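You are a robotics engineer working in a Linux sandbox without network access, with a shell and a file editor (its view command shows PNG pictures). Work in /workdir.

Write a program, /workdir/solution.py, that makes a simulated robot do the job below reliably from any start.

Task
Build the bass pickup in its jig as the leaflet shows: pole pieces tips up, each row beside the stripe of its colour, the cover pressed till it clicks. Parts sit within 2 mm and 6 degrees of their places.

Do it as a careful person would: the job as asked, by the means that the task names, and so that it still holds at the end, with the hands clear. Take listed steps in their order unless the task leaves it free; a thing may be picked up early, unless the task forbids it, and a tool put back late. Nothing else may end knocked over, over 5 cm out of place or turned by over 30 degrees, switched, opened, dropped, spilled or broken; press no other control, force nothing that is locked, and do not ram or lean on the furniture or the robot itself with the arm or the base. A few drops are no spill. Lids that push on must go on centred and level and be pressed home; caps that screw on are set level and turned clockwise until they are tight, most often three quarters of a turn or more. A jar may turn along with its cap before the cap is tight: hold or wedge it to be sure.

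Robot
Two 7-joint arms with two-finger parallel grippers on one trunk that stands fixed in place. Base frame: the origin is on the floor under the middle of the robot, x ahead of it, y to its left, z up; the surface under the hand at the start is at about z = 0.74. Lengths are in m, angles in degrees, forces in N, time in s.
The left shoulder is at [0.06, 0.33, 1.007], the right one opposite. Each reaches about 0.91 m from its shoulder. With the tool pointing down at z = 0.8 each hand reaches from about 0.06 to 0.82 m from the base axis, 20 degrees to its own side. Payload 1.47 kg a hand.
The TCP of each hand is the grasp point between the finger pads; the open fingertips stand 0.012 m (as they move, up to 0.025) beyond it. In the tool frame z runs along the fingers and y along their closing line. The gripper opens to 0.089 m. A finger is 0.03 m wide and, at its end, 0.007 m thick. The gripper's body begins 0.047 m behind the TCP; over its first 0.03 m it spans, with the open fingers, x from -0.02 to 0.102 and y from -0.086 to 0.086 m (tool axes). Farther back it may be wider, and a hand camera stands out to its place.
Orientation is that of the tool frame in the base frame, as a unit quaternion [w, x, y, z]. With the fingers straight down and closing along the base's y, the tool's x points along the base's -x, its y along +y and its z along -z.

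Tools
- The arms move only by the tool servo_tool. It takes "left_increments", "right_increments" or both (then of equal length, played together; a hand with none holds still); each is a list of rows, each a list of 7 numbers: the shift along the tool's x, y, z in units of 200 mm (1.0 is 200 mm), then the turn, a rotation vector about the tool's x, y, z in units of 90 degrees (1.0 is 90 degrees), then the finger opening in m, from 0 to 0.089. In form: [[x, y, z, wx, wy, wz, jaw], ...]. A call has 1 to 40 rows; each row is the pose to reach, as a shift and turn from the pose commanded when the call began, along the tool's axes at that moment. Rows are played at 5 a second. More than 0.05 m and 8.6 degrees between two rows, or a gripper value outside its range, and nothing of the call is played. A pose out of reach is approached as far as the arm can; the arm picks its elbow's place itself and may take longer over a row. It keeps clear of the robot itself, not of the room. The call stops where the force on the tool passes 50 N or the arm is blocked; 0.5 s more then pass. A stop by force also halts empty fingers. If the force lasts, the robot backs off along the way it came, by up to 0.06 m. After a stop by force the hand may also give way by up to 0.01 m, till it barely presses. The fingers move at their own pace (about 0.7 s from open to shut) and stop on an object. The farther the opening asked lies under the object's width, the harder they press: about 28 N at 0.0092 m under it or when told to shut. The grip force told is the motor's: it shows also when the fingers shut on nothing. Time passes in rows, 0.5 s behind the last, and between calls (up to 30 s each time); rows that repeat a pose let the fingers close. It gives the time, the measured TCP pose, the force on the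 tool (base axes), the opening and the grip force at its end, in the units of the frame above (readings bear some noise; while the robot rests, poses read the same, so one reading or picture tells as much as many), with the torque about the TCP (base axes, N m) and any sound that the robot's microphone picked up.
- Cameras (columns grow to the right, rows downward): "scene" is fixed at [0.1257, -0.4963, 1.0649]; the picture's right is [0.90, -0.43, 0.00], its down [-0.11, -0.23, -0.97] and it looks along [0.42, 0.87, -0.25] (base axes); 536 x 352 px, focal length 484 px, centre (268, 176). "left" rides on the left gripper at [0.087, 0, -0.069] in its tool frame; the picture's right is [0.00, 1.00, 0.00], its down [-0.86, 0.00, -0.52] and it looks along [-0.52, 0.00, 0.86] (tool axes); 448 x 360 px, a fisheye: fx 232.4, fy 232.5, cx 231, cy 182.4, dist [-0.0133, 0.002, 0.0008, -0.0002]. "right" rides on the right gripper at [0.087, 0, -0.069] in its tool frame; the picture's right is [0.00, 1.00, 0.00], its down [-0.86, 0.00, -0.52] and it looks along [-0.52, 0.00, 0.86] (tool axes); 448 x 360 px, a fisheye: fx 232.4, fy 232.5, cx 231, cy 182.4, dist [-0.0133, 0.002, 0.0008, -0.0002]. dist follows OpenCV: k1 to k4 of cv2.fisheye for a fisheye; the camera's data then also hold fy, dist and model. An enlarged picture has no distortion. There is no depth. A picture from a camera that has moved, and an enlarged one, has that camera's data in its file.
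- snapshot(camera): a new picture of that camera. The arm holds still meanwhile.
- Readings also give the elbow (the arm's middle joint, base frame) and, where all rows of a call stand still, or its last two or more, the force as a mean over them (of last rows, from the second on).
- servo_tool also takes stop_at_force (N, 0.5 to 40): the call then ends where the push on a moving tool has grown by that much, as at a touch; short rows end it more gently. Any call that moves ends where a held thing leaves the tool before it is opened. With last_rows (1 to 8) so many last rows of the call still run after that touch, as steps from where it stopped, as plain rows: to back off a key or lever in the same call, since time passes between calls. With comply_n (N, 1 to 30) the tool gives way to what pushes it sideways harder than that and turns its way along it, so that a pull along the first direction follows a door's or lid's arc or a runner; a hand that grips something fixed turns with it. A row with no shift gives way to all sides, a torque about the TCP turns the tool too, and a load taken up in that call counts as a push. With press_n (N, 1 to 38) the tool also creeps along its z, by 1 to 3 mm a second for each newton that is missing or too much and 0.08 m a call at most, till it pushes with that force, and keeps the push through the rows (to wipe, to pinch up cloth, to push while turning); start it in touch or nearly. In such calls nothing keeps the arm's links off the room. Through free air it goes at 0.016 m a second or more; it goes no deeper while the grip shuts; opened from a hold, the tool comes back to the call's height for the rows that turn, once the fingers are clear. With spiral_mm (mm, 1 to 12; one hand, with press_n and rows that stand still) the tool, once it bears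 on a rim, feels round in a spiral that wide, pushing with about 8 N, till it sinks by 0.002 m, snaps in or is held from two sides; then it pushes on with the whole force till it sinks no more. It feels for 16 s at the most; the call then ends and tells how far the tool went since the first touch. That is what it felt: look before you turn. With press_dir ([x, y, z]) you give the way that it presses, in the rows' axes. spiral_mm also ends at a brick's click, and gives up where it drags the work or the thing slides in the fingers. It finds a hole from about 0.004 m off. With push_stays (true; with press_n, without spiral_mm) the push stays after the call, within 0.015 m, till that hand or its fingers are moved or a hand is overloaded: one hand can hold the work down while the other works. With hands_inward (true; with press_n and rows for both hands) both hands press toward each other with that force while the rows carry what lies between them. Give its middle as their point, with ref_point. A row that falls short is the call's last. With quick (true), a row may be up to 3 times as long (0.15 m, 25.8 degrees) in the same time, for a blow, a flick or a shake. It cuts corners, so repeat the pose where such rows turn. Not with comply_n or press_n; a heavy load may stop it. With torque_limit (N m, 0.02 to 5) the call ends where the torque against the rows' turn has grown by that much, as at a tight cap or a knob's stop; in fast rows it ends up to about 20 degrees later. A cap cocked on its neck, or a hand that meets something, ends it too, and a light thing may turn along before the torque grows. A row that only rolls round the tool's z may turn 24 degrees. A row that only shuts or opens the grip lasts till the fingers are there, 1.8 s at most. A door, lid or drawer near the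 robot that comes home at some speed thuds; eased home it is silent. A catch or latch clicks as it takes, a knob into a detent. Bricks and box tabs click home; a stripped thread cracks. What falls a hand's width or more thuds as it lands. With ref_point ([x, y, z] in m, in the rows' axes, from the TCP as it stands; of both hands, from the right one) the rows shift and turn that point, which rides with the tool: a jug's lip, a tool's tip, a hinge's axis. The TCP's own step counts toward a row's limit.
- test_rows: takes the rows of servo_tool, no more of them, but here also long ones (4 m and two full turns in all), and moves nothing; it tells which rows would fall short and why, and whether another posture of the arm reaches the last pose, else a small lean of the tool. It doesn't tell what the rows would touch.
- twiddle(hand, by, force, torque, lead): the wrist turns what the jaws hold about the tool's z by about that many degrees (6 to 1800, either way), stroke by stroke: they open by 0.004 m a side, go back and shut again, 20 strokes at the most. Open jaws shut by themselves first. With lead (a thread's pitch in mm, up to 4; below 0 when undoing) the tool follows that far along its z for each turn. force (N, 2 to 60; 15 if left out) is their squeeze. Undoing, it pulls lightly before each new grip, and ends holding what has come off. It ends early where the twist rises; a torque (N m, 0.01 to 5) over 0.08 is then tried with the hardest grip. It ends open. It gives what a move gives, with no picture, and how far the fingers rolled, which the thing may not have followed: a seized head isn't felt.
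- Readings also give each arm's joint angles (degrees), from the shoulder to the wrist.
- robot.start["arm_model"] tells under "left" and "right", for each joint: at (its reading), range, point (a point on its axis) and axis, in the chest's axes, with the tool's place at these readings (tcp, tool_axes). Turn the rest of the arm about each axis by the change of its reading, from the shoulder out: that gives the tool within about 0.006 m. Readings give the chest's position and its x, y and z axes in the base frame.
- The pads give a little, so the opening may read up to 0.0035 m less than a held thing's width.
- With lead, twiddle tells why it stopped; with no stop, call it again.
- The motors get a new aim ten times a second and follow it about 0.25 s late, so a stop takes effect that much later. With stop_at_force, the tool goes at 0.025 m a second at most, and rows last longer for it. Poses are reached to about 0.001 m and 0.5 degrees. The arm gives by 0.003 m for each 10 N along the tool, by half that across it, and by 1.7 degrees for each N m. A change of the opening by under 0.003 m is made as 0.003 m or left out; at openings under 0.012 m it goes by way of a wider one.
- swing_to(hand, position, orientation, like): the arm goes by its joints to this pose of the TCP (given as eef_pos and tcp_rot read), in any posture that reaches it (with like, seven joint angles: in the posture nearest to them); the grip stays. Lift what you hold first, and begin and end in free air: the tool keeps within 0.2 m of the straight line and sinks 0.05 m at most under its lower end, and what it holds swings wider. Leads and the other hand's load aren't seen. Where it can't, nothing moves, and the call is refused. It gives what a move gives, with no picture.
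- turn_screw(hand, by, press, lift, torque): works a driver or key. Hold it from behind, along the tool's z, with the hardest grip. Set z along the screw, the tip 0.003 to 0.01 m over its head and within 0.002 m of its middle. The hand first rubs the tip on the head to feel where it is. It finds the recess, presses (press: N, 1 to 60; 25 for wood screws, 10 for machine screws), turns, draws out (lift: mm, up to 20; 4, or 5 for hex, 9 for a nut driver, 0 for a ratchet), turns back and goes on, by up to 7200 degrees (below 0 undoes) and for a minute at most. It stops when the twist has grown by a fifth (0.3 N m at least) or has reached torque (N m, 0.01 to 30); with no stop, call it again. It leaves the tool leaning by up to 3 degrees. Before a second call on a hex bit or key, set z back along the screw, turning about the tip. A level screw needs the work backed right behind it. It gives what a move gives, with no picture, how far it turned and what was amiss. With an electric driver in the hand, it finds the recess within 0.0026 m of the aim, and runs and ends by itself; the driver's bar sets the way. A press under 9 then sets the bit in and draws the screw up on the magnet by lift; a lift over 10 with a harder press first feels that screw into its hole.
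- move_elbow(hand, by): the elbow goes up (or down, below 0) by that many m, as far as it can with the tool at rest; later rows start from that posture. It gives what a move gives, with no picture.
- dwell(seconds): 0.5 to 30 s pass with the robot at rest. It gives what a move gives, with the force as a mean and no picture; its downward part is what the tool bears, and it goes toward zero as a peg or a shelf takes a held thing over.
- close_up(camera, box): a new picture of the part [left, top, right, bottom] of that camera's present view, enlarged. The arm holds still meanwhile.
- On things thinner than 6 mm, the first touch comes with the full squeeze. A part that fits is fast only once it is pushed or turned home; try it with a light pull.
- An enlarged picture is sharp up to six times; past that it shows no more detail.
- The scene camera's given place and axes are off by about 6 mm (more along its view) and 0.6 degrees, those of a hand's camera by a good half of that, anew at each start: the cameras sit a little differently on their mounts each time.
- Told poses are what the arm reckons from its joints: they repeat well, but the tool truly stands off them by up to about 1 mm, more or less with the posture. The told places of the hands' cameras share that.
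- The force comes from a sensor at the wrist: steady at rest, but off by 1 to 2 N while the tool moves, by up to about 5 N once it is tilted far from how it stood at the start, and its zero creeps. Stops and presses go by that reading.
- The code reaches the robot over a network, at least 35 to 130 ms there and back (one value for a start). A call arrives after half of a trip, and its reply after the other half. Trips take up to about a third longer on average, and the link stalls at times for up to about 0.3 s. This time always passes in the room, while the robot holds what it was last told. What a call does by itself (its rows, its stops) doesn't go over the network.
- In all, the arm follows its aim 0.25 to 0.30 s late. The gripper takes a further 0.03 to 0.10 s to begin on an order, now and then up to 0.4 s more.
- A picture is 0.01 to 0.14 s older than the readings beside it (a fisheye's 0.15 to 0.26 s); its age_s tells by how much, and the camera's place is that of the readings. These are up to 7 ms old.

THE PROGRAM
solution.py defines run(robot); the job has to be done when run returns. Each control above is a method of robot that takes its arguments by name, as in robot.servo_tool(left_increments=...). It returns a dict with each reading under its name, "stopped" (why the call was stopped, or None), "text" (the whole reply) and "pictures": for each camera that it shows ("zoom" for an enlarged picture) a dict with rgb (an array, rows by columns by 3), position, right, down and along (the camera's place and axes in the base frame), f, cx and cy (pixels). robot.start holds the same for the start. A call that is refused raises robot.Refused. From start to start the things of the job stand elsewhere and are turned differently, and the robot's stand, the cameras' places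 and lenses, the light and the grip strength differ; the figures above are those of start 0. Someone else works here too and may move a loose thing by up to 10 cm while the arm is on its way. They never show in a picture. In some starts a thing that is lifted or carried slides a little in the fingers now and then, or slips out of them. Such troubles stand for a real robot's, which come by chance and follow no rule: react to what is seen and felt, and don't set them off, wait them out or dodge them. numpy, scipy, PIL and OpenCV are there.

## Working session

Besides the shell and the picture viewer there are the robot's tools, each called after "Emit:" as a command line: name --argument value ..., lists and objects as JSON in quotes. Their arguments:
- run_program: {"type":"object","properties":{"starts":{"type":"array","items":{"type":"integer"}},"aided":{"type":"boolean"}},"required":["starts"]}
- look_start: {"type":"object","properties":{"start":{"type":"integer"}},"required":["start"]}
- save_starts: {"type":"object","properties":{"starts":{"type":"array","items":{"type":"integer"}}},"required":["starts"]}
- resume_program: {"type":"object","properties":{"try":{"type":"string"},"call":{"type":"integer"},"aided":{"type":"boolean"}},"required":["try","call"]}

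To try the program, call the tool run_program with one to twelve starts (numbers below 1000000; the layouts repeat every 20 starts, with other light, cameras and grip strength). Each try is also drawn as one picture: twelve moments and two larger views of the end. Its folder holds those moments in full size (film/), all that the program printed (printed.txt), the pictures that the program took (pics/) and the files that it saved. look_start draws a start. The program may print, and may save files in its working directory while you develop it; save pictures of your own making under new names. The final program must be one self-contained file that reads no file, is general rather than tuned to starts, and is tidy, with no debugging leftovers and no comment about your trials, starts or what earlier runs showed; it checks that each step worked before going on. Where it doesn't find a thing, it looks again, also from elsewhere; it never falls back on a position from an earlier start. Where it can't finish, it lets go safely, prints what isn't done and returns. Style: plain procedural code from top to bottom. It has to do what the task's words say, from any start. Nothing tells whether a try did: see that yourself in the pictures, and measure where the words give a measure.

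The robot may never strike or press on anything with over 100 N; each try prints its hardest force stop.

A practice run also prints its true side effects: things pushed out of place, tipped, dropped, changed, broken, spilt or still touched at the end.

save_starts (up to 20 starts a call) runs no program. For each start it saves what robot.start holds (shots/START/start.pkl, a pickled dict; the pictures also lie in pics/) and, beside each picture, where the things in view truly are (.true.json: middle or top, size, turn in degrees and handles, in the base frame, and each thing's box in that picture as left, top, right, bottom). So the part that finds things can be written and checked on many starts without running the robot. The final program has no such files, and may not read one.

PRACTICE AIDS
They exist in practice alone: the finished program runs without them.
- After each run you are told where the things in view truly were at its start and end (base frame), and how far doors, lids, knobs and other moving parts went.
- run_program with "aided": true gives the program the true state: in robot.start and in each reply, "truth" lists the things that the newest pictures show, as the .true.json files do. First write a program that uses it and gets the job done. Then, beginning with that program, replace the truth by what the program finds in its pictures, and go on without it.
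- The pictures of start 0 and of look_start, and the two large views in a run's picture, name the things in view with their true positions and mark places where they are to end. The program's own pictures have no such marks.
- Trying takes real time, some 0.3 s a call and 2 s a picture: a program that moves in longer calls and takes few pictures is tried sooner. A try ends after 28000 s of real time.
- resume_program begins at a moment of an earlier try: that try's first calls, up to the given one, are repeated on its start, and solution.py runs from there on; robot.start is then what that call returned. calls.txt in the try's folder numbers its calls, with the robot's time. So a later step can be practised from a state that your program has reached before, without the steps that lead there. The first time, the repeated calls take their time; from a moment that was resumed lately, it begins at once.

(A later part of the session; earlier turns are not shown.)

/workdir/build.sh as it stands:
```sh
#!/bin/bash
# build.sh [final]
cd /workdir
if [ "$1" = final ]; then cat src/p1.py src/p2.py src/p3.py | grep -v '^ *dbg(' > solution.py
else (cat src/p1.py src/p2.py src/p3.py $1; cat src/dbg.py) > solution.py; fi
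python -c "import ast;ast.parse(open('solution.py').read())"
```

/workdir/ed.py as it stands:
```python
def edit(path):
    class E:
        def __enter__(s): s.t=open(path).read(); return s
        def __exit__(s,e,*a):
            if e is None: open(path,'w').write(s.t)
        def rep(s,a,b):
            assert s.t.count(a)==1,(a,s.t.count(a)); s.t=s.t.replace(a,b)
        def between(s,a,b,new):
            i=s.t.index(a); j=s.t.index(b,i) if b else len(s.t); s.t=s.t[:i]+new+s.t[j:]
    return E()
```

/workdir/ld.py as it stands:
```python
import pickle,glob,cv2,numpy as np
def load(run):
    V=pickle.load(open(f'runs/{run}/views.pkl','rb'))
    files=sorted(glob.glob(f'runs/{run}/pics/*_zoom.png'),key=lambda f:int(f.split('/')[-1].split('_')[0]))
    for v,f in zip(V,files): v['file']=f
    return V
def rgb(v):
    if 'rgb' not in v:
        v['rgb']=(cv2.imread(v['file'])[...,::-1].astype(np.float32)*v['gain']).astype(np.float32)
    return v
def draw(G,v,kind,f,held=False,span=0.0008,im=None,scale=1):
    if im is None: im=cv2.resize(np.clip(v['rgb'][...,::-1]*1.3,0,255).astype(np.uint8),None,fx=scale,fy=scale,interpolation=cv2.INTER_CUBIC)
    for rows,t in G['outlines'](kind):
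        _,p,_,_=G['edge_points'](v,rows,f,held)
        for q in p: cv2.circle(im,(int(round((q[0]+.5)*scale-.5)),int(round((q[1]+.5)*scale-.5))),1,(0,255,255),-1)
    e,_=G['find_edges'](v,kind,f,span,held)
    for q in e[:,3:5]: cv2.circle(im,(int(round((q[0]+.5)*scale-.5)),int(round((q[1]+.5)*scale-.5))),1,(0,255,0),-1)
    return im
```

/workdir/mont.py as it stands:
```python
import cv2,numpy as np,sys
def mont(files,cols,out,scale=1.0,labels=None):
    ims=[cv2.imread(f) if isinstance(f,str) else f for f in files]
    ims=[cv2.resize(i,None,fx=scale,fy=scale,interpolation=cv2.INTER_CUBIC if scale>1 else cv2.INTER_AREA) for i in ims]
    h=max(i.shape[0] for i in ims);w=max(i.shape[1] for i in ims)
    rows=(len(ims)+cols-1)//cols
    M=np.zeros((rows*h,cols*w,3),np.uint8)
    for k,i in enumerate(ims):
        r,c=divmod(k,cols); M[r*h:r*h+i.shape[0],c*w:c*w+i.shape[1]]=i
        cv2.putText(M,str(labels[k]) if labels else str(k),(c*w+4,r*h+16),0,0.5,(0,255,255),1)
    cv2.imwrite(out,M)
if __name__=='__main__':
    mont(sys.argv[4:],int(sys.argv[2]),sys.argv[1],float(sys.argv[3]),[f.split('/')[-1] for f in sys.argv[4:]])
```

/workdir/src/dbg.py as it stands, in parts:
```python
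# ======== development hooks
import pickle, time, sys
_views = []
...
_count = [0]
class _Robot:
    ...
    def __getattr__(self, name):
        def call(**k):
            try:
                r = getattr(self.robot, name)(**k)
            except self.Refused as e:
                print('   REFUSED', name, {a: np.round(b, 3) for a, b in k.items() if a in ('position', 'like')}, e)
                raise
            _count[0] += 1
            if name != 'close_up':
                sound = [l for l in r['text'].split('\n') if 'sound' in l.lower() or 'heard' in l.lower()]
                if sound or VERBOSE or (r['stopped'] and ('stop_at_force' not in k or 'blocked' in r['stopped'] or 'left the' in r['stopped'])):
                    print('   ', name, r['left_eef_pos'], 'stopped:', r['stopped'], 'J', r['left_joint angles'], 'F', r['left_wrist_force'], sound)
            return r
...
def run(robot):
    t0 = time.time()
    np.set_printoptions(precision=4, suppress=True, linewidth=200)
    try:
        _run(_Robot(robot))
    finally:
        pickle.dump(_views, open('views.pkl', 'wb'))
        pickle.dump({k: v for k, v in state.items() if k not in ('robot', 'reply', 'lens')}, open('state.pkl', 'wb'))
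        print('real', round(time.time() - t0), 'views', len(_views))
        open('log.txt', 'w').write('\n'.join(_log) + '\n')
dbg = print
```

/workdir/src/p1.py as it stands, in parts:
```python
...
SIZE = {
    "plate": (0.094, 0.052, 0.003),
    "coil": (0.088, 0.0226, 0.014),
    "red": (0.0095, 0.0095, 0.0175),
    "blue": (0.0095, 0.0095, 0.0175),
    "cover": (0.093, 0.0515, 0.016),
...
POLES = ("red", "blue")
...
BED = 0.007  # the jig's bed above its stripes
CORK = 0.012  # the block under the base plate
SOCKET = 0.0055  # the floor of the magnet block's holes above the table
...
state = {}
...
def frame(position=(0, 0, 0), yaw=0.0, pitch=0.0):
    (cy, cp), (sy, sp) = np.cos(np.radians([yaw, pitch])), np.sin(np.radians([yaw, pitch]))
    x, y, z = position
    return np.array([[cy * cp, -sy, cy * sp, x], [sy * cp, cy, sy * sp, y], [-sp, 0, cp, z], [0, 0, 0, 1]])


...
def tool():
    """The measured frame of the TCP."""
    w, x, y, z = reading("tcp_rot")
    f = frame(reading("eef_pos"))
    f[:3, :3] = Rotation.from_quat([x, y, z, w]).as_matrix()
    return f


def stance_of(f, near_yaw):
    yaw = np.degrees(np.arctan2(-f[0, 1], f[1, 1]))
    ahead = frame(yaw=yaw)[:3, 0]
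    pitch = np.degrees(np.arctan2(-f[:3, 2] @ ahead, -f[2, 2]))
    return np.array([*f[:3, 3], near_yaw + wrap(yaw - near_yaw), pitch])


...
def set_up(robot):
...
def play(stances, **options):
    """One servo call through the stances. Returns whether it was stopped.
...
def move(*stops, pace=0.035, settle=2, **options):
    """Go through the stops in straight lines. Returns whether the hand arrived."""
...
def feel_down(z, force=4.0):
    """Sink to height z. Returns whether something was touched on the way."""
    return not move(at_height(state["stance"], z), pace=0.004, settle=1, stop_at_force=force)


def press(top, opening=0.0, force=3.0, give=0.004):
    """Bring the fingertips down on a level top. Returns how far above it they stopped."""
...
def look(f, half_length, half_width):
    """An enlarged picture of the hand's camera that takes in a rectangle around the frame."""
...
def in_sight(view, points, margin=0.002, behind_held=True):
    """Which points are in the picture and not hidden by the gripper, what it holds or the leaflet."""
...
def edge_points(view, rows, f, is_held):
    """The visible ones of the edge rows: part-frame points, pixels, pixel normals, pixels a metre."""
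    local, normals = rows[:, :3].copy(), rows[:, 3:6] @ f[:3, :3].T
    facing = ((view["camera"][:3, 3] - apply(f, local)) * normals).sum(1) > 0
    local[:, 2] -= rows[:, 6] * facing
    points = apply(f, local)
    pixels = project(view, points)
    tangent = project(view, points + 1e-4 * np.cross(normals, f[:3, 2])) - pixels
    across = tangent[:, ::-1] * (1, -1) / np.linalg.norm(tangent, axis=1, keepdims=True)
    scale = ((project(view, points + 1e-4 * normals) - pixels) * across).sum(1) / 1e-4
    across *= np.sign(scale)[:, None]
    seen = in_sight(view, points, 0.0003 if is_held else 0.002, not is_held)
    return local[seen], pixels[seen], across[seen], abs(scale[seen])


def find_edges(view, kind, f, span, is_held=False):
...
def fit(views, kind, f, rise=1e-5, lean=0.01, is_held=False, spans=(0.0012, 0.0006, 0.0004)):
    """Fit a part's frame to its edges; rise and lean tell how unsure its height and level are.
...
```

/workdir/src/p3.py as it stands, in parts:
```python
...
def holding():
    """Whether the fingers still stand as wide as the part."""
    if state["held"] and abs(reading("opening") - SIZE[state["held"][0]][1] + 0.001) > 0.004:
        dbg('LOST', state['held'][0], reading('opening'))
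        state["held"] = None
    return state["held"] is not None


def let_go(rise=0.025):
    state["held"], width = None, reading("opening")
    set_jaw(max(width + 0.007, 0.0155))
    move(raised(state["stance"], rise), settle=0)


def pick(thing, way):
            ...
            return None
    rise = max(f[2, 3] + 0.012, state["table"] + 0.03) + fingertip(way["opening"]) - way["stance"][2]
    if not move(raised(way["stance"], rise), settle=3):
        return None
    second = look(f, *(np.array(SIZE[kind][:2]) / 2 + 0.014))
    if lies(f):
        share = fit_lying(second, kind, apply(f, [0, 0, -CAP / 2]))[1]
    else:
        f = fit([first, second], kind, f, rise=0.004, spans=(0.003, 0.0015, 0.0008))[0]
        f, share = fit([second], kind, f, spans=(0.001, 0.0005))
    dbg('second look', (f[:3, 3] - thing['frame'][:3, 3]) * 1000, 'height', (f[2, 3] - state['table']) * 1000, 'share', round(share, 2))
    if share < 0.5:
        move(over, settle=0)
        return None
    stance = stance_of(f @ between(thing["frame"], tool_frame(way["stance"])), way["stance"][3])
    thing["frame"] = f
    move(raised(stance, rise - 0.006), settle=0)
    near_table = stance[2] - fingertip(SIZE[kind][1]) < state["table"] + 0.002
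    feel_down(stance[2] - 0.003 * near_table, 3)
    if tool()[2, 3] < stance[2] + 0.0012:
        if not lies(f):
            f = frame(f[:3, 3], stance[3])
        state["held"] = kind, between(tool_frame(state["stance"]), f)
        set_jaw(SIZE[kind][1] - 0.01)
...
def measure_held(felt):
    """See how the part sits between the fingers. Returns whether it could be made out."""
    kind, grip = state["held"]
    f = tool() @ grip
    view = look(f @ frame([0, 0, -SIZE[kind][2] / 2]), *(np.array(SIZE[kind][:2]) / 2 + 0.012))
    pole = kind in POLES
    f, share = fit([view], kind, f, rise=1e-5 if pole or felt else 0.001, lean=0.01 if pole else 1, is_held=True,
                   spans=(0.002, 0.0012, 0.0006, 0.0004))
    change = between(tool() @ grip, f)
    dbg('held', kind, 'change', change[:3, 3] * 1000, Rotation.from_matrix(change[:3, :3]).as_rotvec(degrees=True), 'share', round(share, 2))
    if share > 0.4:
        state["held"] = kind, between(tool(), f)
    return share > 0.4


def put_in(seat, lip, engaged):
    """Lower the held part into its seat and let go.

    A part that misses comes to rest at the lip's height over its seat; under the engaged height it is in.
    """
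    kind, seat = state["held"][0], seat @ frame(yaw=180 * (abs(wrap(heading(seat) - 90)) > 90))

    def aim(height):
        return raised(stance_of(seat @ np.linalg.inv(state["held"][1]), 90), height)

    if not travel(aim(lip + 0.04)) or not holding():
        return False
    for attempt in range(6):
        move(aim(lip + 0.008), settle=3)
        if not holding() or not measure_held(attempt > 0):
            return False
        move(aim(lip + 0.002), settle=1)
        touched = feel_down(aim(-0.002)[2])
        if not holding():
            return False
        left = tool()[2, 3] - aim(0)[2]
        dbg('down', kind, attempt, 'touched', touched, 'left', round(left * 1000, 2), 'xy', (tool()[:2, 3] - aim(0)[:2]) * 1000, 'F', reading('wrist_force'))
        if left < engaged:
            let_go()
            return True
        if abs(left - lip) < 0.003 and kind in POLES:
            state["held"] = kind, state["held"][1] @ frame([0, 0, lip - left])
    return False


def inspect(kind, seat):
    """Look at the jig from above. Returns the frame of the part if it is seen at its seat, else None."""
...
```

```bash
cd /workdir && sed 's/stopped: None//; s/\[\]$//' runs/016_start3/log.txt | cut -c1-210 | head -120
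```

```text
[0s v0 c1]     swing_to [0.3886, 0.2516, 1.0539]  J [19.1, -27.7, -4.5, 128.8, -2.1, 78.9, -164.5] F [-0.2, 0.1, 0.1] 
[2s v0 c1] NO ROUTE [ 0.48  0.19  1.01 90.    0.  ]
[2s v0 c1] route 1 [ 0.56  0.12  1.01 90.    0.  ] J [ 67.  19. -52.  94.  16.  75. -78.]
[2s v0 c2]     swing_to [0.5603, 0.1204, 1.0101]  J [63.8, 18.0, -48.1, 93.6, 13.6, 74.6, -76.7] F [-0.2, -0.2, 0.2] 
[5s v1 c3] route 1 [  0.5785   0.1316   0.8524 270.       0.    ] J [ 51.  28. -34. 105.  19.  53.  98.]
[5s v1 c4]     swing_to [0.5783, 0.1313, 0.8525]  J [52.1, 27.9, -35.4, 105.0, 19.6, 53.3, 98.0] F [0.0, 0.0, 0.2] 
[10s v2 c5] route 1 [  0.5285   0.1716   0.8724 180.       0.    ] J [ 70.  19. -54. 119.  19.  52.   5.]
[10s v2 c6]     swing_to [0.5282, 0.1714, 0.8725]  J [67.0, 17.1, -51.0, 119.3, 17.2, 50.8, 6.0] F [-0.2, 0.0, -0.2] 
[13s v3 c7] route 1 [ 0.5085  0.1916  0.8824 90.      0.    ] J [ 84.  16. -69. 124.  19.  52. -87.]
[13s v3 c8]     swing_to [0.5081, 0.1918, 0.882]  J [79.7, 13.7, -64.8, 124.2, 15.7, 51.1, -84.5] F [-0.1, -0.2, 0.1] 
[15s v4 c9] route 1 [ 0.5785  0.2416  0.8824 90.      0.    ] J [ 50.  22. -45. 111.  18.  55. -93.]
[15s v4 c10]     swing_to [0.5784, 0.2412, 0.8823]  J [47.5, 20.6, -41.5, 110.9, 16.6, 54.6, -92.0] F [-0.4, -0.3, -0.3] 
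[17s v5 c11] route 1 [ 0.6185  0.1716  0.8624 90.      0.    ] J [ 41.  31. -31.  98.  18.  57. -86.]
[17s v5 c12]     swing_to [0.6187, 0.1708, 0.8629]  J [42.7, 31.1, -32.2, 97.4, 19.2, 57.1, -86.4] F [0.2, -0.2, -0.1] 
[18s v6 c13] route 1 [ 0.5785  0.2016  0.8124 90.      0.    ] J [ 45.  28. -33. 112.  21.  46. -90.]
[18s v6 c14]     swing_to [0.5784, 0.2012, 0.8122]  J [43.0, 27.4, -31.5, 112.2, 19.9, 45.6, -89.8] F [0.0, 0.1, -0.1] 
[20s v7 c16]     servo_tool [0.5784, 0.1708, 0.7981]  J [44.1, 30.1, -29.4, 110.4, 20.7, 44.6, -87.3] F [-0.1, 0.0, 0.3] 
[22s v7 c17]     servo_tool [0.5784, 0.171, 0.7843] stopped: stopped in row 6 (left hand): the force on the tool changed by as much as was asked; the commanded pose now lies on the row's line, as far along as t
[24s v7 c18]     servo_tool [0.5776, 0.1708, 0.7985]  J [43.7, 29.8, -28.9, 110.6, 20.2, 44.4, -87.1] F [-0.3, 0.0, 0.0] 
[25s v7 c18] calib z 749.3644275330747 felt 753.0330901930099
[25s v7 c18] jig [578.489  170.6307 753.0327] -90.51 corr [ 0.042  -2.069  -2.1877] [-0.4054 -0.048   0.5728] med 0.062 6
[25s v7 c19]     servo_tool [0.5784, 0.1711, 0.8304]  J [44.4, 26.4, -30.1, 109.7, 17.5, 48.2, -85.3] F [-0.2, -0.2, 0.0] 
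[26s v7 c19] route 1 [ 0.5385  0.3506  0.9806 90.      0.    ] J [  79.   15.  -88.  113.   16.   68. -105.]
[26s v7 c20]     swing_to [0.538, 0.3508, 0.9806]  J [79.1, 11.9, -86.4, 113.0, 12.8, 66.8, -102.4] F [0.0, -0.3, 0.0] 
[28s v9 c22] route 1 [ 0.5385  0.2606  0.9806 90.      0.    ] J [ 87.  15. -85. 112.  16.  68. -94.]
[28s v9 c23]     swing_to [0.5391, 0.2602, 0.9807]  J [84.9, 12.3, -81.6, 111.7, 13.1, 67.1, -91.7] F [-0.1, 0.1, 0.2] 
[29s v11 c25] route 1 [ 0.5385  0.0706  0.9806 90.      0.    ] J [ 71.  20. -50.  97.  16.  71. -72.]
[29s v11 c26]     swing_to [0.5383, 0.0702, 0.9806]  J [72.8, 20.9, -52.1, 96.7, 17.2, 71.1, -73.2] F [0.1, 0.2, 0.0] 
[31s v13 c28] route 1 [ 0.5385 -0.1194  0.9806 90.      0.    ] J [ 55.  42. -23.  56.  15.  84. -53.]
[31s v13 c29]     swing_to [0.5387, -0.12, 0.9803]  J [55.4, 42.5, -22.8, 56.4, 15.2, 83.7, -53.5] F [-0.1, 0.2, 0.2] 
[33s v15 c31] things plate [0.6188 0.3492 0.7549] 1.00; red [ 0.5667 -0.0442  0.7581] 1.00; blue [0.4797 0.0166 0.7636] 0.97; cover [ 0.6478 -0.0067  0.7557] 0.90; blue [ 0.5792 -0.0955  0.7581] 0.90; blue [0.5
[33s v15 c32]     servo_tool [0.5391, -0.1192, 0.9804]  J [55.4, 42.5, -22.9, 56.3, 15.2, 83.7, -53.5] F [0.0, 0.2, 0.2] 
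[38s v15 c32] route 1 [ 0.6362  0.3796  0.8399 60.1268  0.    ] J [  30.   36.  -42.   99.   28.   56. -143.]
[38s v15 c33]     swing_to [0.6357, 0.3798, 0.8402]  J [27.0, 34.7, -38.4, 98.9, 25.8, 55.6, -141.2] F [-0.1, -0.4, 0.2] 
[40s v16 c34] first look plate [0.6188 0.3492 0.7549] moved 0.0007 (array([0.6192, 0.3486, 0.7562]), 1.0, np.False_)
[40s v16 c34] way {'stance': array([ 0.6192,  0.3486,  0.7725, 60.0731,  0.    ]), 'opening': 0.06, 'square': True, 'cost': np.float64(5.985385906025362e-05), 'gap': 0.05, 'merit': np.float64(0.0049401461409397
[40s v16 c35]     servo_tool [0.6191, 0.3487, 0.7915]  J [29.6, 35.8, -35.5, 105.6, 27.5, 47.3, -139.7] F [-0.1, -0.1, 0.1] 
[42s v17 c36] second look [ 0.2422 -0.5282  0.71  ] height 16.299315480951314 share 0.83
[42s v17 c37]     servo_tool [0.6193, 0.3487, 0.7861]  J [29.2, 36.4, -35.0, 105.6, 27.9, 46.8, -139.9] F [0.0, -0.2, 0.1] 
[43s v17 c38]     servo_tool [0.62, 0.3477, 0.7732]  J [28.5, 37.8, -33.9, 105.5, 28.7, 45.4, -140.3] F [-0.3, -0.1, 0.0] 
[45s v17 c39]     servo_tool [0.62, 0.3477, 0.7732]  J [28.5, 37.8, -33.9, 105.5, 28.7, 45.4, -140.4] F [0.0, -0.1, 0.0] 
[46s v17 c39] gripped 0.0521 25.3 dz -0.02291628332340423
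[46s v17 c40]     servo_tool [0.6358, 0.3798, 0.8398]  J [27.3, 34.8, -38.6, 99.0, 25.6, 55.3, -141.1] F [-0.1, 0.1, -0.7] 
[48s v17 c40] route 1 [ 0.5785  0.1706  0.8213 89.4888 -0.0006] J [ 47.  28. -33. 110.  20.  48. -87.]
[48s v17 c41]     swing_to [0.5782, 0.1707, 0.8218]  J [46.0, 28.0, -31.9, 109.6, 19.4, 47.9, -86.9] F [-0.3, 0.1, -0.5] 
[50s v17 c42]     servo_tool [0.5785, 0.1705, 0.7894]  J [44.4, 31.4, -29.6, 110.2, 21.7, 44.0, -87.9] F [0.1, 0.0, -0.4] 
[51s v18 c43] held plate change [ 0.0636 -1.1385 -0.3966] [-0.4158 -0.9232 -0.9708] share 0.81
[51s v18 c44]     servo_tool [0.5778, 0.1707, 0.7834]  J [43.6, 31.7, -28.8, 110.9, 23.2, 42.8, -88.4] F [0.3, 0.0, -0.4] 
[52s v18 c45]     servo_tool [0.578, 0.1708, 0.7819] stopped: stopped in row 3 (left hand): the force on the tool changed by as much as was asked; the commanded pose now lies on the row's line, as far along as 
[53s v18 c45] down plate 0 touched True left 2.17 xy [ 0.5276 -0.0266] F [0.0, 0.0, 0.4]
[53s v18 c46]     servo_tool [0.5779, 0.171, 0.7894]  J [43.7, 30.9, -29.0, 110.9, 22.6, 43.4, -87.9] F [0.1, 0.3, -0.6] 
[55s v19 c47] held plate change [-0.6636 -0.1771 -0.0003] [0.549  0.7523 0.1122] share 0.75
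[55s v19 c48]     servo_tool [0.5773, 0.1713, 0.784]  J [43.9, 31.6, -29.0, 110.8, 22.2, 43.0, -87.5] F [-0.1, 0.0, -0.4] 
[56s v19 c49]     servo_tool [0.5779, 0.1707, 0.7813] stopped: stopped in row 3 (left hand): the force on the tool changed by as much as was asked; the commanded pose now lies on the row's line, as far along as
[57s v19 c49] down plate 1 touched True left 1.58 xy [ 0.7592 -0.5765] F [-0.1, -0.4, 0.7]
[57s v19 c50]     servo_tool [0.5779, 0.1707, 0.7897]  J [43.9, 31.1, -29.1, 110.6, 21.6, 43.7, -87.0] F [-0.2, -0.1, -0.6] 
[59s v20 c51] held plate change [ 0.4772 -0.0504  0.    ] [ 0.1626 -0.9163 -0.1887] share 0.83
[59s v20 c52]     servo_tool [0.5775, 0.1709, 0.7838]  J [43.1, 31.4, -28.3, 111.0, 22.6, 42.7, -88.0] F [0.5, -0.4, 0.2] 
[60s v20 c53]     servo_tool [0.5779, 0.171, 0.7818] stopped: stopped in row 3 (left hand): the force on the tool changed by as much as was asked; the commanded pose now lies on the row's line, as far along as 
[61s v20 c53] down plate 2 touched True left 2.08 xy [ 0.8598 -0.0624] F [0.0, -0.2, 0.7]
[61s v20 c54]     servo_tool [0.578, 0.1709, 0.7891]  J [43.1, 30.8, -28.4, 110.9, 22.1, 43.3, -87.6] F [0.0, 0.0, -0.6] 
[62s v21 c55] held plate change [-0.1539  0.3026 -0.0001] [-0.0316  0.7246  0.2295] share 0.81
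[62s v21 c56]     servo_tool [0.5782, 0.1707, 0.7839]  J [43.3, 31.7, -28.4, 110.6, 21.8, 43.0, -87.1] F [-0.2, -0.2, -0.2] 
[64s v21 c57]     servo_tool [0.5784, 0.1708, 0.7814] stopped: stopped in row 3 (left hand): the force on the tool changed by as much as was asked; the commanded pose now lies on the row's line, as far along as
[65s v21 c57] down plate 3 touched True left 1.68 xy [ 1.0466 -0.207 ] F [0.0, -0.5, 0.6]
[65s v21 c58]     servo_tool [0.5781, 0.1705, 0.7896]  J [43.3, 30.9, -28.5, 110.5, 21.1, 43.6, -86.7] F [-0.1, 0.0, -0.5] 
[66s v22 c59] held plate change [ 0.5057 -0.4117  0.0001] [ 0.0593 -0.8085 -0.2371] share 0.82
[66s v22 c60]     servo_tool [0.5778, 0.1708, 0.7839]  J [42.5, 31.3, -27.7, 111.0, 22.2, 42.6, -87.6] F [0.5, 0.2, -0.1] 
[68s v22 c61]     servo_tool [0.578, 0.1704, 0.7818] stopped: stopped in row 3 (left hand): the force on the tool changed by as much as was asked; the commanded pose now lies on the row's line, as far along as 
[69s v22 c61] down plate 4 touched True left 2.08 xy [ 1.078  -0.3342] F [0.3, -0.4, 0.5]
[69s v22 c62]     servo_tool [0.5778, 0.1708, 0.7896]  J [42.6, 30.6, -27.8, 110.9, 21.5, 43.2, -87.3] F [0.1, -0.1, -1.0] 
[70s v23 c63] held plate change [ 0.0485 -0.2887 -0.0001] [ 0.1888 -1.1639  0.2138] share 0.77
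[70s v23 c64]     servo_tool [0.578, 0.1707, 0.7839]  J [41.4, 31.0, -26.7, 111.1, 23.0, 42.5, -88.8] F [1.5, 0.3, -0.3] 
[72s v23 c65]     servo_tool [0.5779, 0.1707, 0.7827] stopped: stopped in row 2 (left hand): the force on the tool changed by as much as was asked; the commanded pose now lies on the row's line, as far along as
[73s v23 c65] down plate 5 touched True left 2.99 xy [ 1.3182 -0.3347] F [0.5, 0.0, 0.2]
[73s v23 c66]     servo_tool [0.5766, 0.1712, 0.8311]  J [42.5, 25.5, -28.5, 110.4, 18.8, 47.9, -85.8] F [0.3, -0.2, -0.6] 
[74s v23 c66] route 1 [  0.462    0.276    0.8506 102.3652   0.    ] J [103.  15. -96. 139.  22.  44. -86.]
[74s v23 c67]     swing_to [0.4618, 0.2763, 0.8502]  J [102.9, 14.9, -95.6, 139.2, 21.6, 44.5, -86.5] F [0.0, -0.2, -0.5] 
[76s v23 c68]     servo_tool [0.4602, 0.2764, 0.7715]  J [68.1, 19.4, -58.1, 141.6, 36.5, 32.3, -97.7] F [0.0, -0.2, -0.5] 
[77s v23 c69]     servo_tool [0.46, 0.2762, 0.7633] stopped: stopped in row 4 (left hand): the force on the tool changed by as much as was asked; the commanded pose now lies on the row's line, as far along as t
[79s v23 c69] set aside plate [0.462  0.276  0.7406] [  0.4602   0.276    0.7636 102.3652   2.3459] dz -0.2598312212287457
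[79s v23 c70]     servo_tool [0.46, 0.2762, 0.7633]  J [65.9, 20.8, -55.4, 141.3, 38.7, 31.4, -99.3] F [0.1, -0.5, 0.5] 
[80s v23 c71]     servo_tool [0.4604, 0.2751, 0.8329]  J [97.4, 5.5, -90.0, 141.8, 12.5, 38.0, -80.0] F [0.0, -0.1, -0.3] 
[81s v23 c72]     servo_tool [0.4618, 0.2768, 0.8505]  J [106.8, 9.8, -99.4, 139.6, 14.6, 43.0, -81.0] F [0.1, 0.0, 0.0] 
[82s v23 c72] route 1 [  0.4545   0.3102   0.8286 102.3652   0.    ] J [ 95.  15. -91. 142.  24.  40. -92.]
[82s v23 c73]     swing_to [0.4541, 0.3101, 0.8288]  J [94.7, 13.8, -91.1, 142.3, 22.1, 40.3, -91.2] F [0.0, -0.1, 0.2] 
[83s v24 c74] first look plate [0.462  0.276  0.7436] moved 0.0014 (array([0.4606, 0.276 , 0.7441]), 1.0, np.False_)
[83s v24 c74] way {'stance': array([  0.4606,   0.276 ,   0.7639, 101.8419,   0.    ]), 'opening': 0.06, 'square': True, 'cost': np.float64(2.368382464258397e-05), 'gap': 0.005943806927374312, 'merit': np.float
[83s v24 c75]     servo_tool [0.4607, 0.276, 0.7914]  J [77.0, 18.2, -67.1, 141.2, 29.5, 35.1, -91.8] F [0.0, -0.2, -0.1] 
[85s v25 c76] second look [ 0.7981 -0.1     0.3088] height 3.820925903223582 share 0.84
[85s v25 c77]     servo_tool [0.4609, 0.2758, 0.786]  J [74.5, 19.0, -64.6, 140.9, 31.3, 35.0, -93.3] F [0.0, -0.1, -0.1] 
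[86s v25 c78]     servo_tool [0.4616, 0.2761, 0.7617]  J [67.6, 22.9, -56.5, 140.3, 37.7, 32.4, -97.8] F [-0.2, -0.1, 0.4] 
[88s v25 c79]     servo_tool [0.4627, 0.2761, 0.7626]  J [67.6, 22.7, -56.6, 140.3, 37.5, 32.3, -98.0] F [0.6, 0.1, 4.5] 
[90s v25 c79] gripped 0.0521 25.9 dz -1.6323976805772134
[90s v25 c80]     servo_tool [0.4542, 0.3101, 0.828]  J [94.9, 11.4, -91.2, 142.6, 18.1, 39.2, -88.5] F [-0.1, -0.5, -0.2] 
[91s v25 c80] route 1 [ 0.5785  0.1706  0.8218 89.4888  0.0016] J [ 47.  28. -33. 110.  20.  48. -87.]
[91s v25 c81]     swing_to [0.579, 0.1701, 0.8218]  J [45.6, 28.1, -31.4, 109.3, 19.4, 48.1, -86.5] F [-0.1, 0.2, -0.7] 
[93s v25 c82]     servo_tool [0.5786, 0.1707, 0.7896]  J [44.0, 31.4, -29.3, 110.2, 21.6, 44.1, -87.9] F [-0.1, 0.0, -0.1] 
[95s v26 c83] held plate change [-0.762  -0.7113 -0.1712] [ 0.2581 -2.1419  0.0806] share 0.68
[95s v26 c84]     servo_tool [0.5778, 0.1721, 0.7843]  J [42.2, 30.9, -27.8, 111.5, 24.1, 42.2, -90.7] F [-0.3, -0.3, -0.2] 
[96s v26 c85]     servo_tool [0.5782, 0.1721, 0.7842] stopped: stopped in row 2 (left hand): the force on the tool changed by as much as was asked; the commanded pose now lies on the row's line, as far along as
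[97s v26 c85] down plate 0 touched True left 4.26 xy [0.4846 0.0659] F [-0.1, -0.5, 0.6]
[97s v26 c86]     servo_tool [0.5775, 0.1721, 0.7894]  J [42.3, 30.3, -27.9, 111.5, 23.5, 42.7, -90.2] F [0.1, -0.1, -0.4] 
[98s v27 c87] held plate change [-3.8606 -1.0407 -0.    ] [-0.3643  0.3398 -1.0977] share 0.26
[98s v27 c88]     servo_tool [0.5773, 0.1717, 0.8308]  J [43.5, 25.9, -29.7, 110.2, 19.4, 48.2, -87.3] F [-0.2, -0.3, -0.6] 
[100s v27 c88] route 1 [  0.524    0.384    0.8506 116.6489   0.    ] J [ 57.  21. -66. 126.  26.  48. -89.]
[100s v27 c89]     swing_to [0.5241, 0.385, 0.85]  J [53.9, 19.4, -62.9, 125.7, 23.4, 48.0, -87.1] F [-0.2, -0.2, -0.5] 
[101s v27 c90]     servo_tool [0.5224, 0.3859, 0.7712]  J [42.4, 28.5, -49.5, 128.0, 39.3, 38.4, -99.2] F [0.0, -0.6, -0.5] 
[103s v27 c91]     servo_tool [0.5234, 0.3852, 0.7637] stopped: stopped in row 4 (left hand): the force on the tool changed by as much as was asked; the commanded pose now lies on the row's line, as far along a
[104s v27 c91] set aside plate [0.524  0.384  0.7406] [  0.5227   0.3849   0.7635 116.6489   2.1433] dz 0.1936015038944694
[104s v27 c92]     servo_tool [0.5224, 0.3843, 0.7634]  J [41.4, 29.4, -48.0, 128.0, 40.3, 37.6, -99.7] F [0.0, -0.3, 0.3] 
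[106s v27 c93]     servo_tool [0.5232, 0.3848, 0.8338]  J [49.6, 19.1, -58.3, 127.7, 26.4, 44.3, -90.1] F [0.2, -0.1, 0.2] 
[107s v27 c94]     servo_tool [0.5234, 0.3836, 0.8506]  J [54.4, 18.4, -63.0, 126.5, 22.6, 46.9, -86.6] F [-0.1, -0.2, -0.1] 
[108s v27 c94] route 1 [  0.5076   0.4093   0.8286 116.6489   0.    ] J [  62.   33.  -75.  128.   43.   51. -104.]
[108s v27 c95]     swing_to [0.5078, 0.4095, 0.8289]  J [60.2, 29.9, -73.0, 128.3, 38.9, 49.4, -101.6] F [0.0, -0.5, 0.4] 
[109s v28 c96] first look plate [0.524  0.384  0.7436] moved 0.0001 (array([0.5241, 0.3839, 0.7442]), 1.0, np.False_)
[109s v28 c96] way {'stance': array([  0.5241,   0.3839,   0.7639, 115.7797,   0.    ]), 'opening': 0.06, 'square': True, 'cost': np.float64(5.155937673738756e-05), 'gap': 0.005701354181106372, 'merit': np.floa
[109s v28 c97]     servo_tool [0.5238, 0.3838, 0.7906]  J [54.6, 34.3, -62.9, 126.1, 44.2, 46.1, -102.0] F [-0.1, -0.2, 0.5] 
[111s v29 c98] second look [ 1.0676  0.7717 -0.2402] height 3.308087078848665 share 0.97
[111s v29 c99]     servo_tool [0.5251, 0.3848, 0.7852]  J [53.4, 35.0, -61.6, 125.8, 45.0, 45.7, -102.6] F [-0.2, -0.6, -0.1] 
```

```bash
cd /workdir && cat show.py && python show.py 016_start3 17h 18h 19 22h && tail -25 runs/016_start3/log.txt | cut -c1-200 | grep -v servo_tool
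```

```text
"""show.py run n1 n2 ... : montage of views; suffix h draws the held model"""
import sys
exec(open('src/p1.py').read())
from ld import *
from mont import mont
V=load(sys.argv[1]); ims=[];lab=[]
for a in sys.argv[2:]:
    n=int(a.rstrip('h')); v=rgb(V[n]); state['leaflet']=v['leaflet']
    if a.endswith('h') and v['held']:
        k,g=v['held']; ims.append(draw(globals(),v,k,v['tool']@g,True))
    else: ims.append(cv2.imread(v['file']))
    lab.append(f"{n} {v['caller'][1]}")
mont(ims,min(len(ims),4),'tmp/m.png',1.0 if len(ims)<=4 else 0.85,lab)
[108s v27 c94] route 1 [  0.5076   0.4093   0.8286 116.6489   0.    ] J [  62.   33.  -75.  128.   43.   51. -104.]
[108s v27 c95]     swing_to [0.5078, 0.4095, 0.8289] stopped: None J [60.2, 29.9, -73.0, 128.3, 38.9, 49.4, -101.6] F [0.0, -0.5, 0.4] []
[109s v28 c96] first look plate [0.524  0.384  0.7436] moved 0.0001 (array([0.5241, 0.3839, 0.7442]), 1.0, np.False_)
[109s v28 c96] way {'stance': array([  0.5241,   0.3839,   0.7639, 115.7797,   0.    ]), 'opening': 0.06, 'square': True, 'cost': np.float64(5.155937673738756e-05), 'gap': 0.005701354181106372, 'merit
[111s v29 c98] second look [ 1.0676  0.7717 -0.2402] height 3.308087078848665 share 0.97
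[116s v29 c101] gripped 0.0521 25.0 dz -0.9834329584443857
[118s v29 c102] route 2 [ 0.5785  0.1706  0.8218 89.4888  0.0032] J [ 47.  28. -33. 110.  20.  48. -87.]
[118s v29 c103]     swing_to [0.4095, 0.1799, 0.9412] stopped: None J [150.2, 24.1, -131.1, 136.6, 20.4, 61.2, -90.3] F [-0.1, -0.2, -0.3] []
[120s v29 c103]    off plan [ 155.   22. -136.  137.   17.   60.  -88.] [-5.  2.  5. -0.  3.  1. -3.]
[120s v29 c104]     swing_to [0.5787, 0.1703, 0.8219] stopped: None J [45.8, 27.8, -31.5, 109.9, 19.5, 47.4, -86.7] F [-0.1, -0.5, -0.2] []
[125s v30 c106] held plate change [ 0.167  -0.8908 -0.5483] [ 0.6077 -1.5371  0.2582] share 0.66
[127s v30 c108] down plate 0 touched True left 3.59 xy [0.482  0.2575] F [-0.1, -0.1, 0.3]
[128s v31 c110] held plate change [-3.6115 -0.2882 -0.    ] [-0.396   0.3195 -0.9998] share 0.25
[128s v31 c110] Not done: no free spot was found for the plate part.
[130s v31 c111] real 151 views 31
```

View /workdir/tmp/m.png

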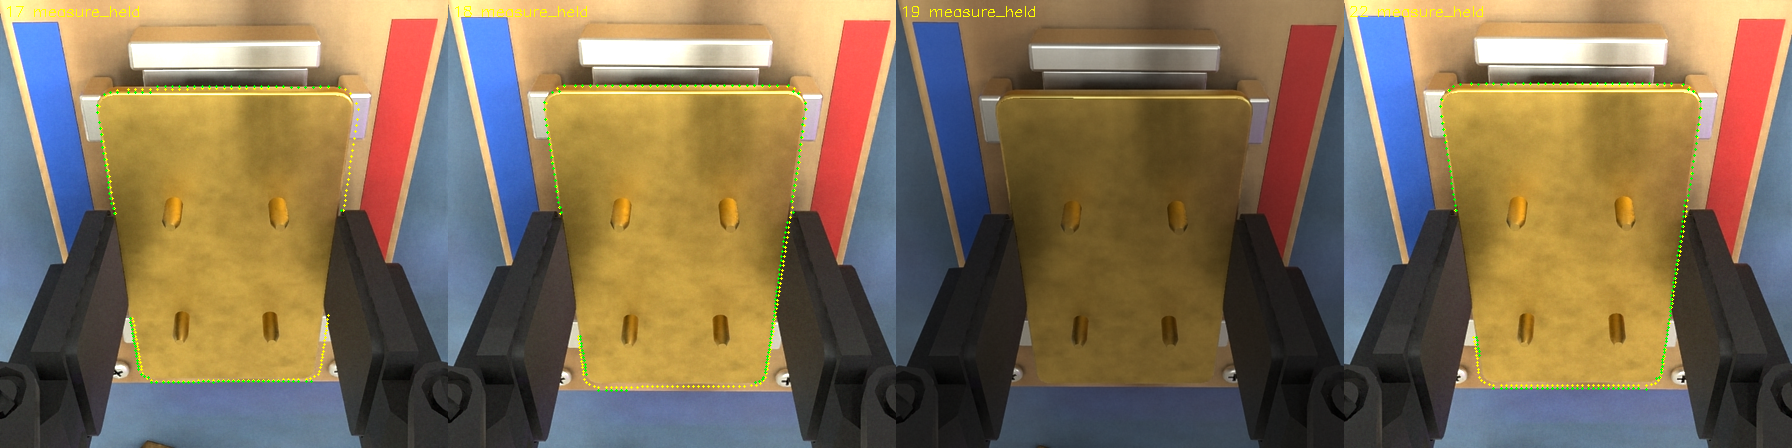

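```bash
cd /workdir && sed -n 44,48p runs/016_start3/calls.txt | cut -c1-200; cat src/t3.py; cat > src/t4.py <<'E'
VERBOSE = True
def run(robot):
    set_up(robot)
    old = pickle.load(open('/workdir/runs/016_start3/state.pkl', 'rb'))
    for k in ('correction', 'jig', 'table', 'wall', 'leaflet', 'tall'): state[k] = old[k]
    state['jaw'] = 0.042
    state['stance'] = stance_of(tool(), 90)
    play([state['stance']] * 2, press_n=8, spiral_mm=2.5)
    dbg(state['reply']['text'][:900])
    dbg(tool()[:3, 3])
    look(state['jig'], 0.07, 0.06)
    let_go()
    seat = state["jig"] @ frame([0, 0, BED + SIZE["plate"][2]])
    dbg('plate felt', press(seat) * 1000)
    inspect("plate", seat)
E
./build.sh src/t4.py
```

```text
44 52.2 s servo_tool
45 53.4 s servo_tool
46 54.8 s servo_tool
47 55.0 s close_up
48 56.0 s servo_tool

def swing(hand, stance):
    f = tool_frame(stance)
    x, y, z, w = Rotation.from_matrix(f[:3, :3]).as_quat()
    turn = bearing(hand, stance)
    like = [40 - turn, 20, -45, 110, 15, 70, stance[3] - turn - 180]
    r = state["reply"] = state["robot"].swing_to(hand=hand, position=[float(v) for v in stance[:3]], orientation=[w, x, y, z], like=[float(v) for v in like])
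    state[hand].update(stance=np.array(stance, float), command=tool_frame(stance), samples=np.ones(3))
    print('swing', np.round(stance, 3), np.round(like), r['left_joint angles'], r['left_elbow'], tool(hand)[:3, 3] - stance[:3], r['text'][-200:].replace('\n', ' '))

def run(robot):
    set_up(robot)
    park('right')
    swing('left', np.array([0.52, 0.17, 1.0, 90, 0]))
    for st in [(0.58, 0.17, 0.83, 90, 0), (0.45, -0.05, 0.85, 90, 0), 'look', (0.45, 0.01, 0.84, 90, 0), 'look', (0.42, -0.036, 0.84, 180, 0), 'look', (0.452, -0.036, 0.81, 180, 0), 'look', (0.58, 0.17, 0.83, 90, 0), (0.28, 0.1, 0.83, 10, 0), (0.58, 0.17, 0.83, 90, 0), (0.67, 0.0, 0.83, 30, 0), (0.58, 0.17, 0.83, 90, 0), (0.42, 0.40, 0.83, 90, 0), (0.62, 0.40, 0.83, 90, 0), (0.30, 0.40, 0.83, 90, 0), (0.58, 0.17, 0.83, 90, 0),
               (0.28, 0.1, 0.83, 280, 0), (0.58, 0.17, 0.83, 90, 0)]:
        if st == 'look':
            look_around('left', frame([0.452, -0.036, 0.745]), 0.04, 0.04)
            continue
        ok = move('left', st)
        r = state['reply']
        print(st, ok, r['left_joint angles'], r['left_elbow'], 'roll-j7', round(st[3] - bearing('left', st) - 180 - r['left_joint angles'][6]))
        if st[1] > 0.35: robot.snapshot(camera='scene')
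        if not ok: break
```

Emit:
resume_program --try "016_start3" --call 45

```text
start 3: the program crashed; ended at 53 s after 0 calls; force stops 0; side effects: pu plate is still touched; picture: runs/017_start3/film.png
truly, at the start (base frame, m): brass base plate middle [0.619, 0.348, 0.757], turned -119.0 degrees; pickup coil middle [0.415, 0.409, 0.747], turned -119.0 degrees; pickup coil middle [0.452, 0.158, 0.747], turned 20.0 degrees; red-tipped pole piece middle [0.446, 0.104, 0.749], turned -7.0 degrees; blue-tipped pole piece middle [0.48, 0.015, 0.754], turned -90.0 degrees; blue-tipped pole piece middle [0.579, -0.097, 0.749], turned 152.0 degrees; red-tipped pole piece middle [0.417, 0.021, 0.749], turned 1.0 degrees; blue-tipped pole piece middle [0.516, 0.045, 0.754], turned -90.0 degrees; red-tipped pole piece middle [0.406, 0.057, 0.749], turned -48.0 degrees; red-tipped pole piece middle [0.567, -0.045, 0.749], turned -27.0 degrees; blue-tipped pole piece middle [0.43, -0.131, 0.749], turned -167.0 degrees; eight-hole pickup cover middle [0.648, -0.007, 0.748], turned -60.0 degrees; magnet block middle [0.498, 0.0, 0.745], turned -90.0 degrees; white power lead middle [0.466, -0.21, 0.742]; white power plug middle [0.577, -0.186, 0.745], turned 90.0 degrees; white power plug middle [0.577, -0.234, 0.745], turned 90.0 degrees
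truly, at the end (base frame, m): brass base plate middle [0.578, 0.17, 0.766], turned -90.0 degrees; pickup coil middle [0.415, 0.409, 0.747], turned -119.0 degrees; pickup coil middle [0.452, 0.158, 0.747], turned 20.0 degrees; red-tipped pole piece middle [0.446, 0.104, 0.749], turned -7.0 degrees; blue-tipped pole piece middle [0.48, 0.015, 0.754], turned -90.0 degrees; blue-tipped pole piece middle [0.579, -0.097, 0.749], turned 152.0 degrees; red-tipped pole piece middle [0.417, 0.021, 0.749], turned 1.0 degrees; blue-tipped pole piece middle [0.516, 0.045, 0.754], turned -90.0 degrees; red-tipped pole piece middle [0.406, 0.057, 0.749], turned -48.0 degrees; red-tipped pole piece middle [0.567, -0.045, 0.749], turned -27.0 degrees; blue-tipped pole piece middle [0.43, -0.131, 0.749], turned -167.0 degrees; eight-hole pickup cover middle [0.648, -0.007, 0.748], turned -60.0 degrees; small cork block middle [0.619, 0.348, 0.746], turned -119.0 degrees; magnet block middle [0.498, 0.0, 0.745], turned -90.0 degrees; pickup leaflet middle [0.862, 0.104, 0.873], turned -82.0 degrees; yellow patch lead middle [0.456, -0.32, 0.743]
Traceback (most recent call last):
  File "solution.py", line 1217, in run
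    _run(_Robot(robot))
    ~~~~^^^^^^^^^^^^^^^
  File "solution.py", line 1159, in run
    set_up(robot)
    ~~~~~~^^^^^^^
  File "solution.py", line 192, in set_up
    state["lens"] = robot.start["pictures"][HAND]
                    ~~~~~~~~~~~~~~~~~~~~~~~^^^^^^
KeyError: 'left'
```

```bash
cd /workdir && python - <<'E'
from ed import edit
with edit('src/dbg.py') as e:
    e.rep('''            try:
                r = getattr''','''            _snaps[_count[0]] = zlib.compress(pickle.dumps({a: b for a, b in state.items() if a not in ('robot', 'lens')} | dict(reply={a: b for a, b in state['reply'].items() if a != 'pictures'})), 1)
            try:
                r = getattr''')
    e.rep('import pickle, time, sys','''import pickle, time, sys, zlib
_snaps = {}
def restore(robot, folder, call):
    snaps = pickle.load(open(f'/workdir/runs/{folder}/snaps.pkl', 'rb'))
    state.update(pickle.loads(zlib.decompress(snaps[call])), robot=robot, lens=snaps['lens'])
    _snaps.update({k: v for k, v in snaps.items() if k != 'lens' and k < call})
    _count[0] = call''')
    e.rep('''        pickle.dump(_views,''','''        pickle.dump(dict(_snaps, lens=state['lens']), open('snaps.pkl', 'wb'))
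        pickle.dump(_views,''')
with edit('src/t4.py') as e:
    e.rep('''    set_up(robot)
    old = pickle.load(open('/workdir/runs/016_start3/state.pkl', 'rb'))
    for k in ('correction', 'jig', 'table', 'wall', 'leaflet', 'tall'): state[k] = old[k]
''','''    state.update(pickle.load(open('/workdir/runs/016_start3/state.pkl', 'rb')), robot=robot, reply=robot.start, lens=pickle.load(open('/workdir/shots/3/start.pkl', 'rb'))['pictures']['left'])
    state.update(command=tool(), held=None, samples=np.ones(3))
''')
E
./build.sh src/t4.py
```

```text
(no output)
```

Emit:
resume_program --try "016_start3" --call 45

```text
start 3: the program ran to its end; ended at 80 s after 9 calls; force stops 0; side effects: none; picture: runs/018_start3/film.png
truly, at the start (base frame, m): brass base plate middle [0.619, 0.348, 0.757], turned -119.0 degrees; pickup coil middle [0.415, 0.409, 0.747], turned -119.0 degrees; pickup coil middle [0.452, 0.158, 0.747], turned 20.0 degrees; red-tipped pole piece middle [0.446, 0.104, 0.749], turned -7.0 degrees; blue-tipped pole piece middle [0.48, 0.015, 0.754], turned -90.0 degrees; blue-tipped pole piece middle [0.579, -0.097, 0.749], turned 152.0 degrees; red-tipped pole piece middle [0.417, 0.021, 0.749], turned 1.0 degrees; blue-tipped pole piece middle [0.516, 0.045, 0.754], turned -90.0 degrees; red-tipped pole piece middle [0.406, 0.057, 0.749], turned -48.0 degrees; red-tipped pole piece middle [0.567, -0.045, 0.749], turned -27.0 degrees; blue-tipped pole piece middle [0.43, -0.131, 0.749], turned -167.0 degrees; eight-hole pickup cover middle [0.648, -0.007, 0.748], turned -60.0 degrees; magnet block middle [0.498, 0.0, 0.745], turned -90.0 degrees; white power lead middle [0.466, -0.21, 0.742]; white power plug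 middle [0.577, -0.186, 0.745], turned 90.0 degrees; white power plug middle [0.577, -0.234, 0.745], turned 90.0 degrees
truly, at the end (base frame, m): brass base plate middle [0.578, 0.17, 0.765], turned -89.0 degrees; pickup coil middle [0.415, 0.409, 0.747], turned -119.0 degrees; pickup coil middle [0.452, 0.158, 0.747], turned 20.0 degrees; red-tipped pole piece middle [0.446, 0.104, 0.749], turned -7.0 degrees; blue-tipped pole piece middle [0.48, 0.015, 0.754], turned -90.0 degrees; blue-tipped pole piece middle [0.579, -0.097, 0.749], turned 152.0 degrees; red-tipped pole piece middle [0.417, 0.021, 0.749], turned 1.0 degrees; blue-tipped pole piece middle [0.516, 0.045, 0.754], turned -90.0 degrees; red-tipped pole piece middle [0.406, 0.057, 0.749], turned -48.0 degrees; red-tipped pole piece middle [0.567, -0.045, 0.749], turned -27.0 degrees; blue-tipped pole piece middle [0.43, -0.131, 0.749], turned -167.0 degrees; eight-hole pickup cover middle [0.648, -0.007, 0.748], turned -60.0 degrees; small cork block middle [0.619, 0.348, 0.746], turned -119.0 degrees; magnet block middle [0.498, 0.0, 0.745], turned -90.0 degrees; pickup leaflet middle [0.862, 0.104, 0.873], turned -82.0 degrees; yellow patch lead middle [0.456, -0.32, 0.743]
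```

```bash
cd /workdir && cat runs/018_start3/log.txt | cut -c1-500
```

```text
[53s v0 c1]     servo_tool [0.5782, 0.1706, 0.7804] stopped: None J [41.1, 31.4, -26.1, 111.0, 21.5, 41.9, -86.5] F [-1.5, -2.8, 5.2] []
[71s v0 c1] time: 70.7
left_eef_pos: [0.5782, 0.1706, 0.7804]
left_tcp_rot: [0.006, 0.715, -0.699, 0.007]
left_wrist_force: [-1.5, -2.8, 5.2]
left_mean force: [-0.48, -0.8, 7.32]
left_wrist_torque: [0.0, -0.02, -0.45]
left_opening: 0.0521
left_finger_force: 24.9
left_joint angles: [41.1, 31.4, -26.1, 111.0, 21.5, 41.9, -86.5]
left_elbow: [0.2199, 0.2209, 1.2329]
right_eef_pos: [0.3605, -0.3596, 1.0603]
right_tcp_rot: [0.001, 0.384, 0.924, 0.0]
right_wrist_force: [-0.1, -0.1, -0.3]
right_mean force: [-0.24, -0.08, -0.23]
right_wrist_torque: [0.0, -0.02, 0.0]
right_opening: 0.0888
right_finger_force: 0.1
right_joint angles: [-0.6, -34.9, -3.6, 132.8, -2.2, 82.0, -138.2]
right_elbow: [-0.065, -0.332, 1.277]
left joints allow a turn about the tool's z of: [140.0, -290.0]
the left tool went since the first touch: [-0.0001, -0.0002, -0.001]
chest position: [-0.0002, -0.0002, 1.007]
chest axes: [[1.0, 0.0,
[71s v0 c1] [0.5782 0.1706 0.7804]
[71s v1 c3]     servo_tool [0.5772, 0.1733, 0.7773] stopped: None J [41.0, 31.7, -26.2, 111.0, 21.4, 42.0, -86.2] F [0.2, -0.1, 0.1] []
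[72s v1 c4]     servo_tool [0.577, 0.1734, 0.8021] stopped: None J [41.7, 28.7, -27.2, 111.0, 19.3, 44.5, -84.9] F [0.0, 0.0, 0.2] []
[73s v1 c5]     servo_tool [0.5786, 0.1704, 0.797] stopped: None J [41.8, 29.7, -26.7, 110.4, 18.5, 44.1, -85.9] F [-0.1, -0.1, 0.3] []
[75s v1 c6]     servo_tool [0.5792, 0.1705, 0.7872] stopped: stopped in row 5 (left hand): the force on the tool changed by as much as was asked; the commanded pose now lies on the row's line, as far along as the tool got J [41.1, 30.8, -25.9, 110.4, 19.1, 43.0, -86.3] F [0.3, -0.4, 0.7] []
[77s v1 c7]     servo_tool [0.5784, 0.1706, 0.7969] stopped: None J [41.4, 29.6, -26.4, 110.5, 18.2, 44.0, -85.8] F [0.0, -0.2, 0.0] []
[78s v1 c7] plate felt -0.09958320055947212
[78s v1 c8]     servo_tool [0.5791, 0.2103, 0.8379] stopped: None J [39.6, 23.6, -28.8, 111.8, 14.9, 48.2, -87.8] F [-0.1, -0.1, 0.2] []
[79s v2 c9] inspect plate [-0.2185  0.3088  0.3417] [-0.4097  0.9631  0.6706] share 0.99
[79s v2 c9] real 54 views 2
```

```bash
cd /workdir && python - <<'E'
from ed import edit
with edit('src/p1.py') as e:
    e.rep('''    seen = in_sight(view, points, 0.0003 if is_held else 0.002, not is_held)
''','''    seen = in_sight(view, points, 0.0003 if is_held else 0.002, not is_held)
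    if is_held:  # beyond the fingers the edges are seen too flatly
        seen &= (points - view["tool"][:3, 3]) @ view["tool"][:3, 0] > -0.016
''')
with edit('src/p3.py') as e:
    e.rep('''rise=1e-5 if pole or felt else 0.001, lean=0.01 if pole else 1, is_held=True,''','''rise=1e-5 if pole or felt else 0.0003, is_held=True,''')
    e.rep('''        f = fit([first, second], kind, f, rise=0.004, spans=(0.003, 0.0015, 0.0008))[0]
''','''        f = fit([first, second], kind, f, rise=0.004, spans=(0.003, 0.0015, 0.0008))[0]
        dbg('stereo height', (f[2, 3] - state['table'] - SIZE[kind][2]) * 1000)
        stand = f[2, 3] - state["table"] - SIZE[kind][2]
        usual = min((0, SOCKET if kind in POLES else CORK), key=lambda level: abs(level - stand))
        if abs(usual - stand) < 0.002:
            sight = f[:3, 3] - second["camera"][:3, 3]
            f[:3, 3] += 0.7 * (usual - stand) * sight / sight[2]
''')
    e.rep('''    for attempt in range(6):
        move(aim(lip + 0.008), settle=3)
        if not holding() or not measure_held(attempt > 0):
            return False
        move(aim(lip + 0.002), settle=1)
        touched = feel_down(aim(-0.002)[2])
''','''    for attempt, along in enumerate((0, 0.0006, -0.0006, 0, 0.0012, -0.0012)):
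        move(aim(lip + 0.008), settle=3)
        if not holding() or not measure_held(attempt > 0):
            return False
        move(aim(lip + 0.002) + (*seat[:2, 0] * along, 0, 0, 0), settle=1)
        touched = feel_down(aim(-0.002)[2])
''')
E
./build.sh src/v.py
```

```text
(no output)
```

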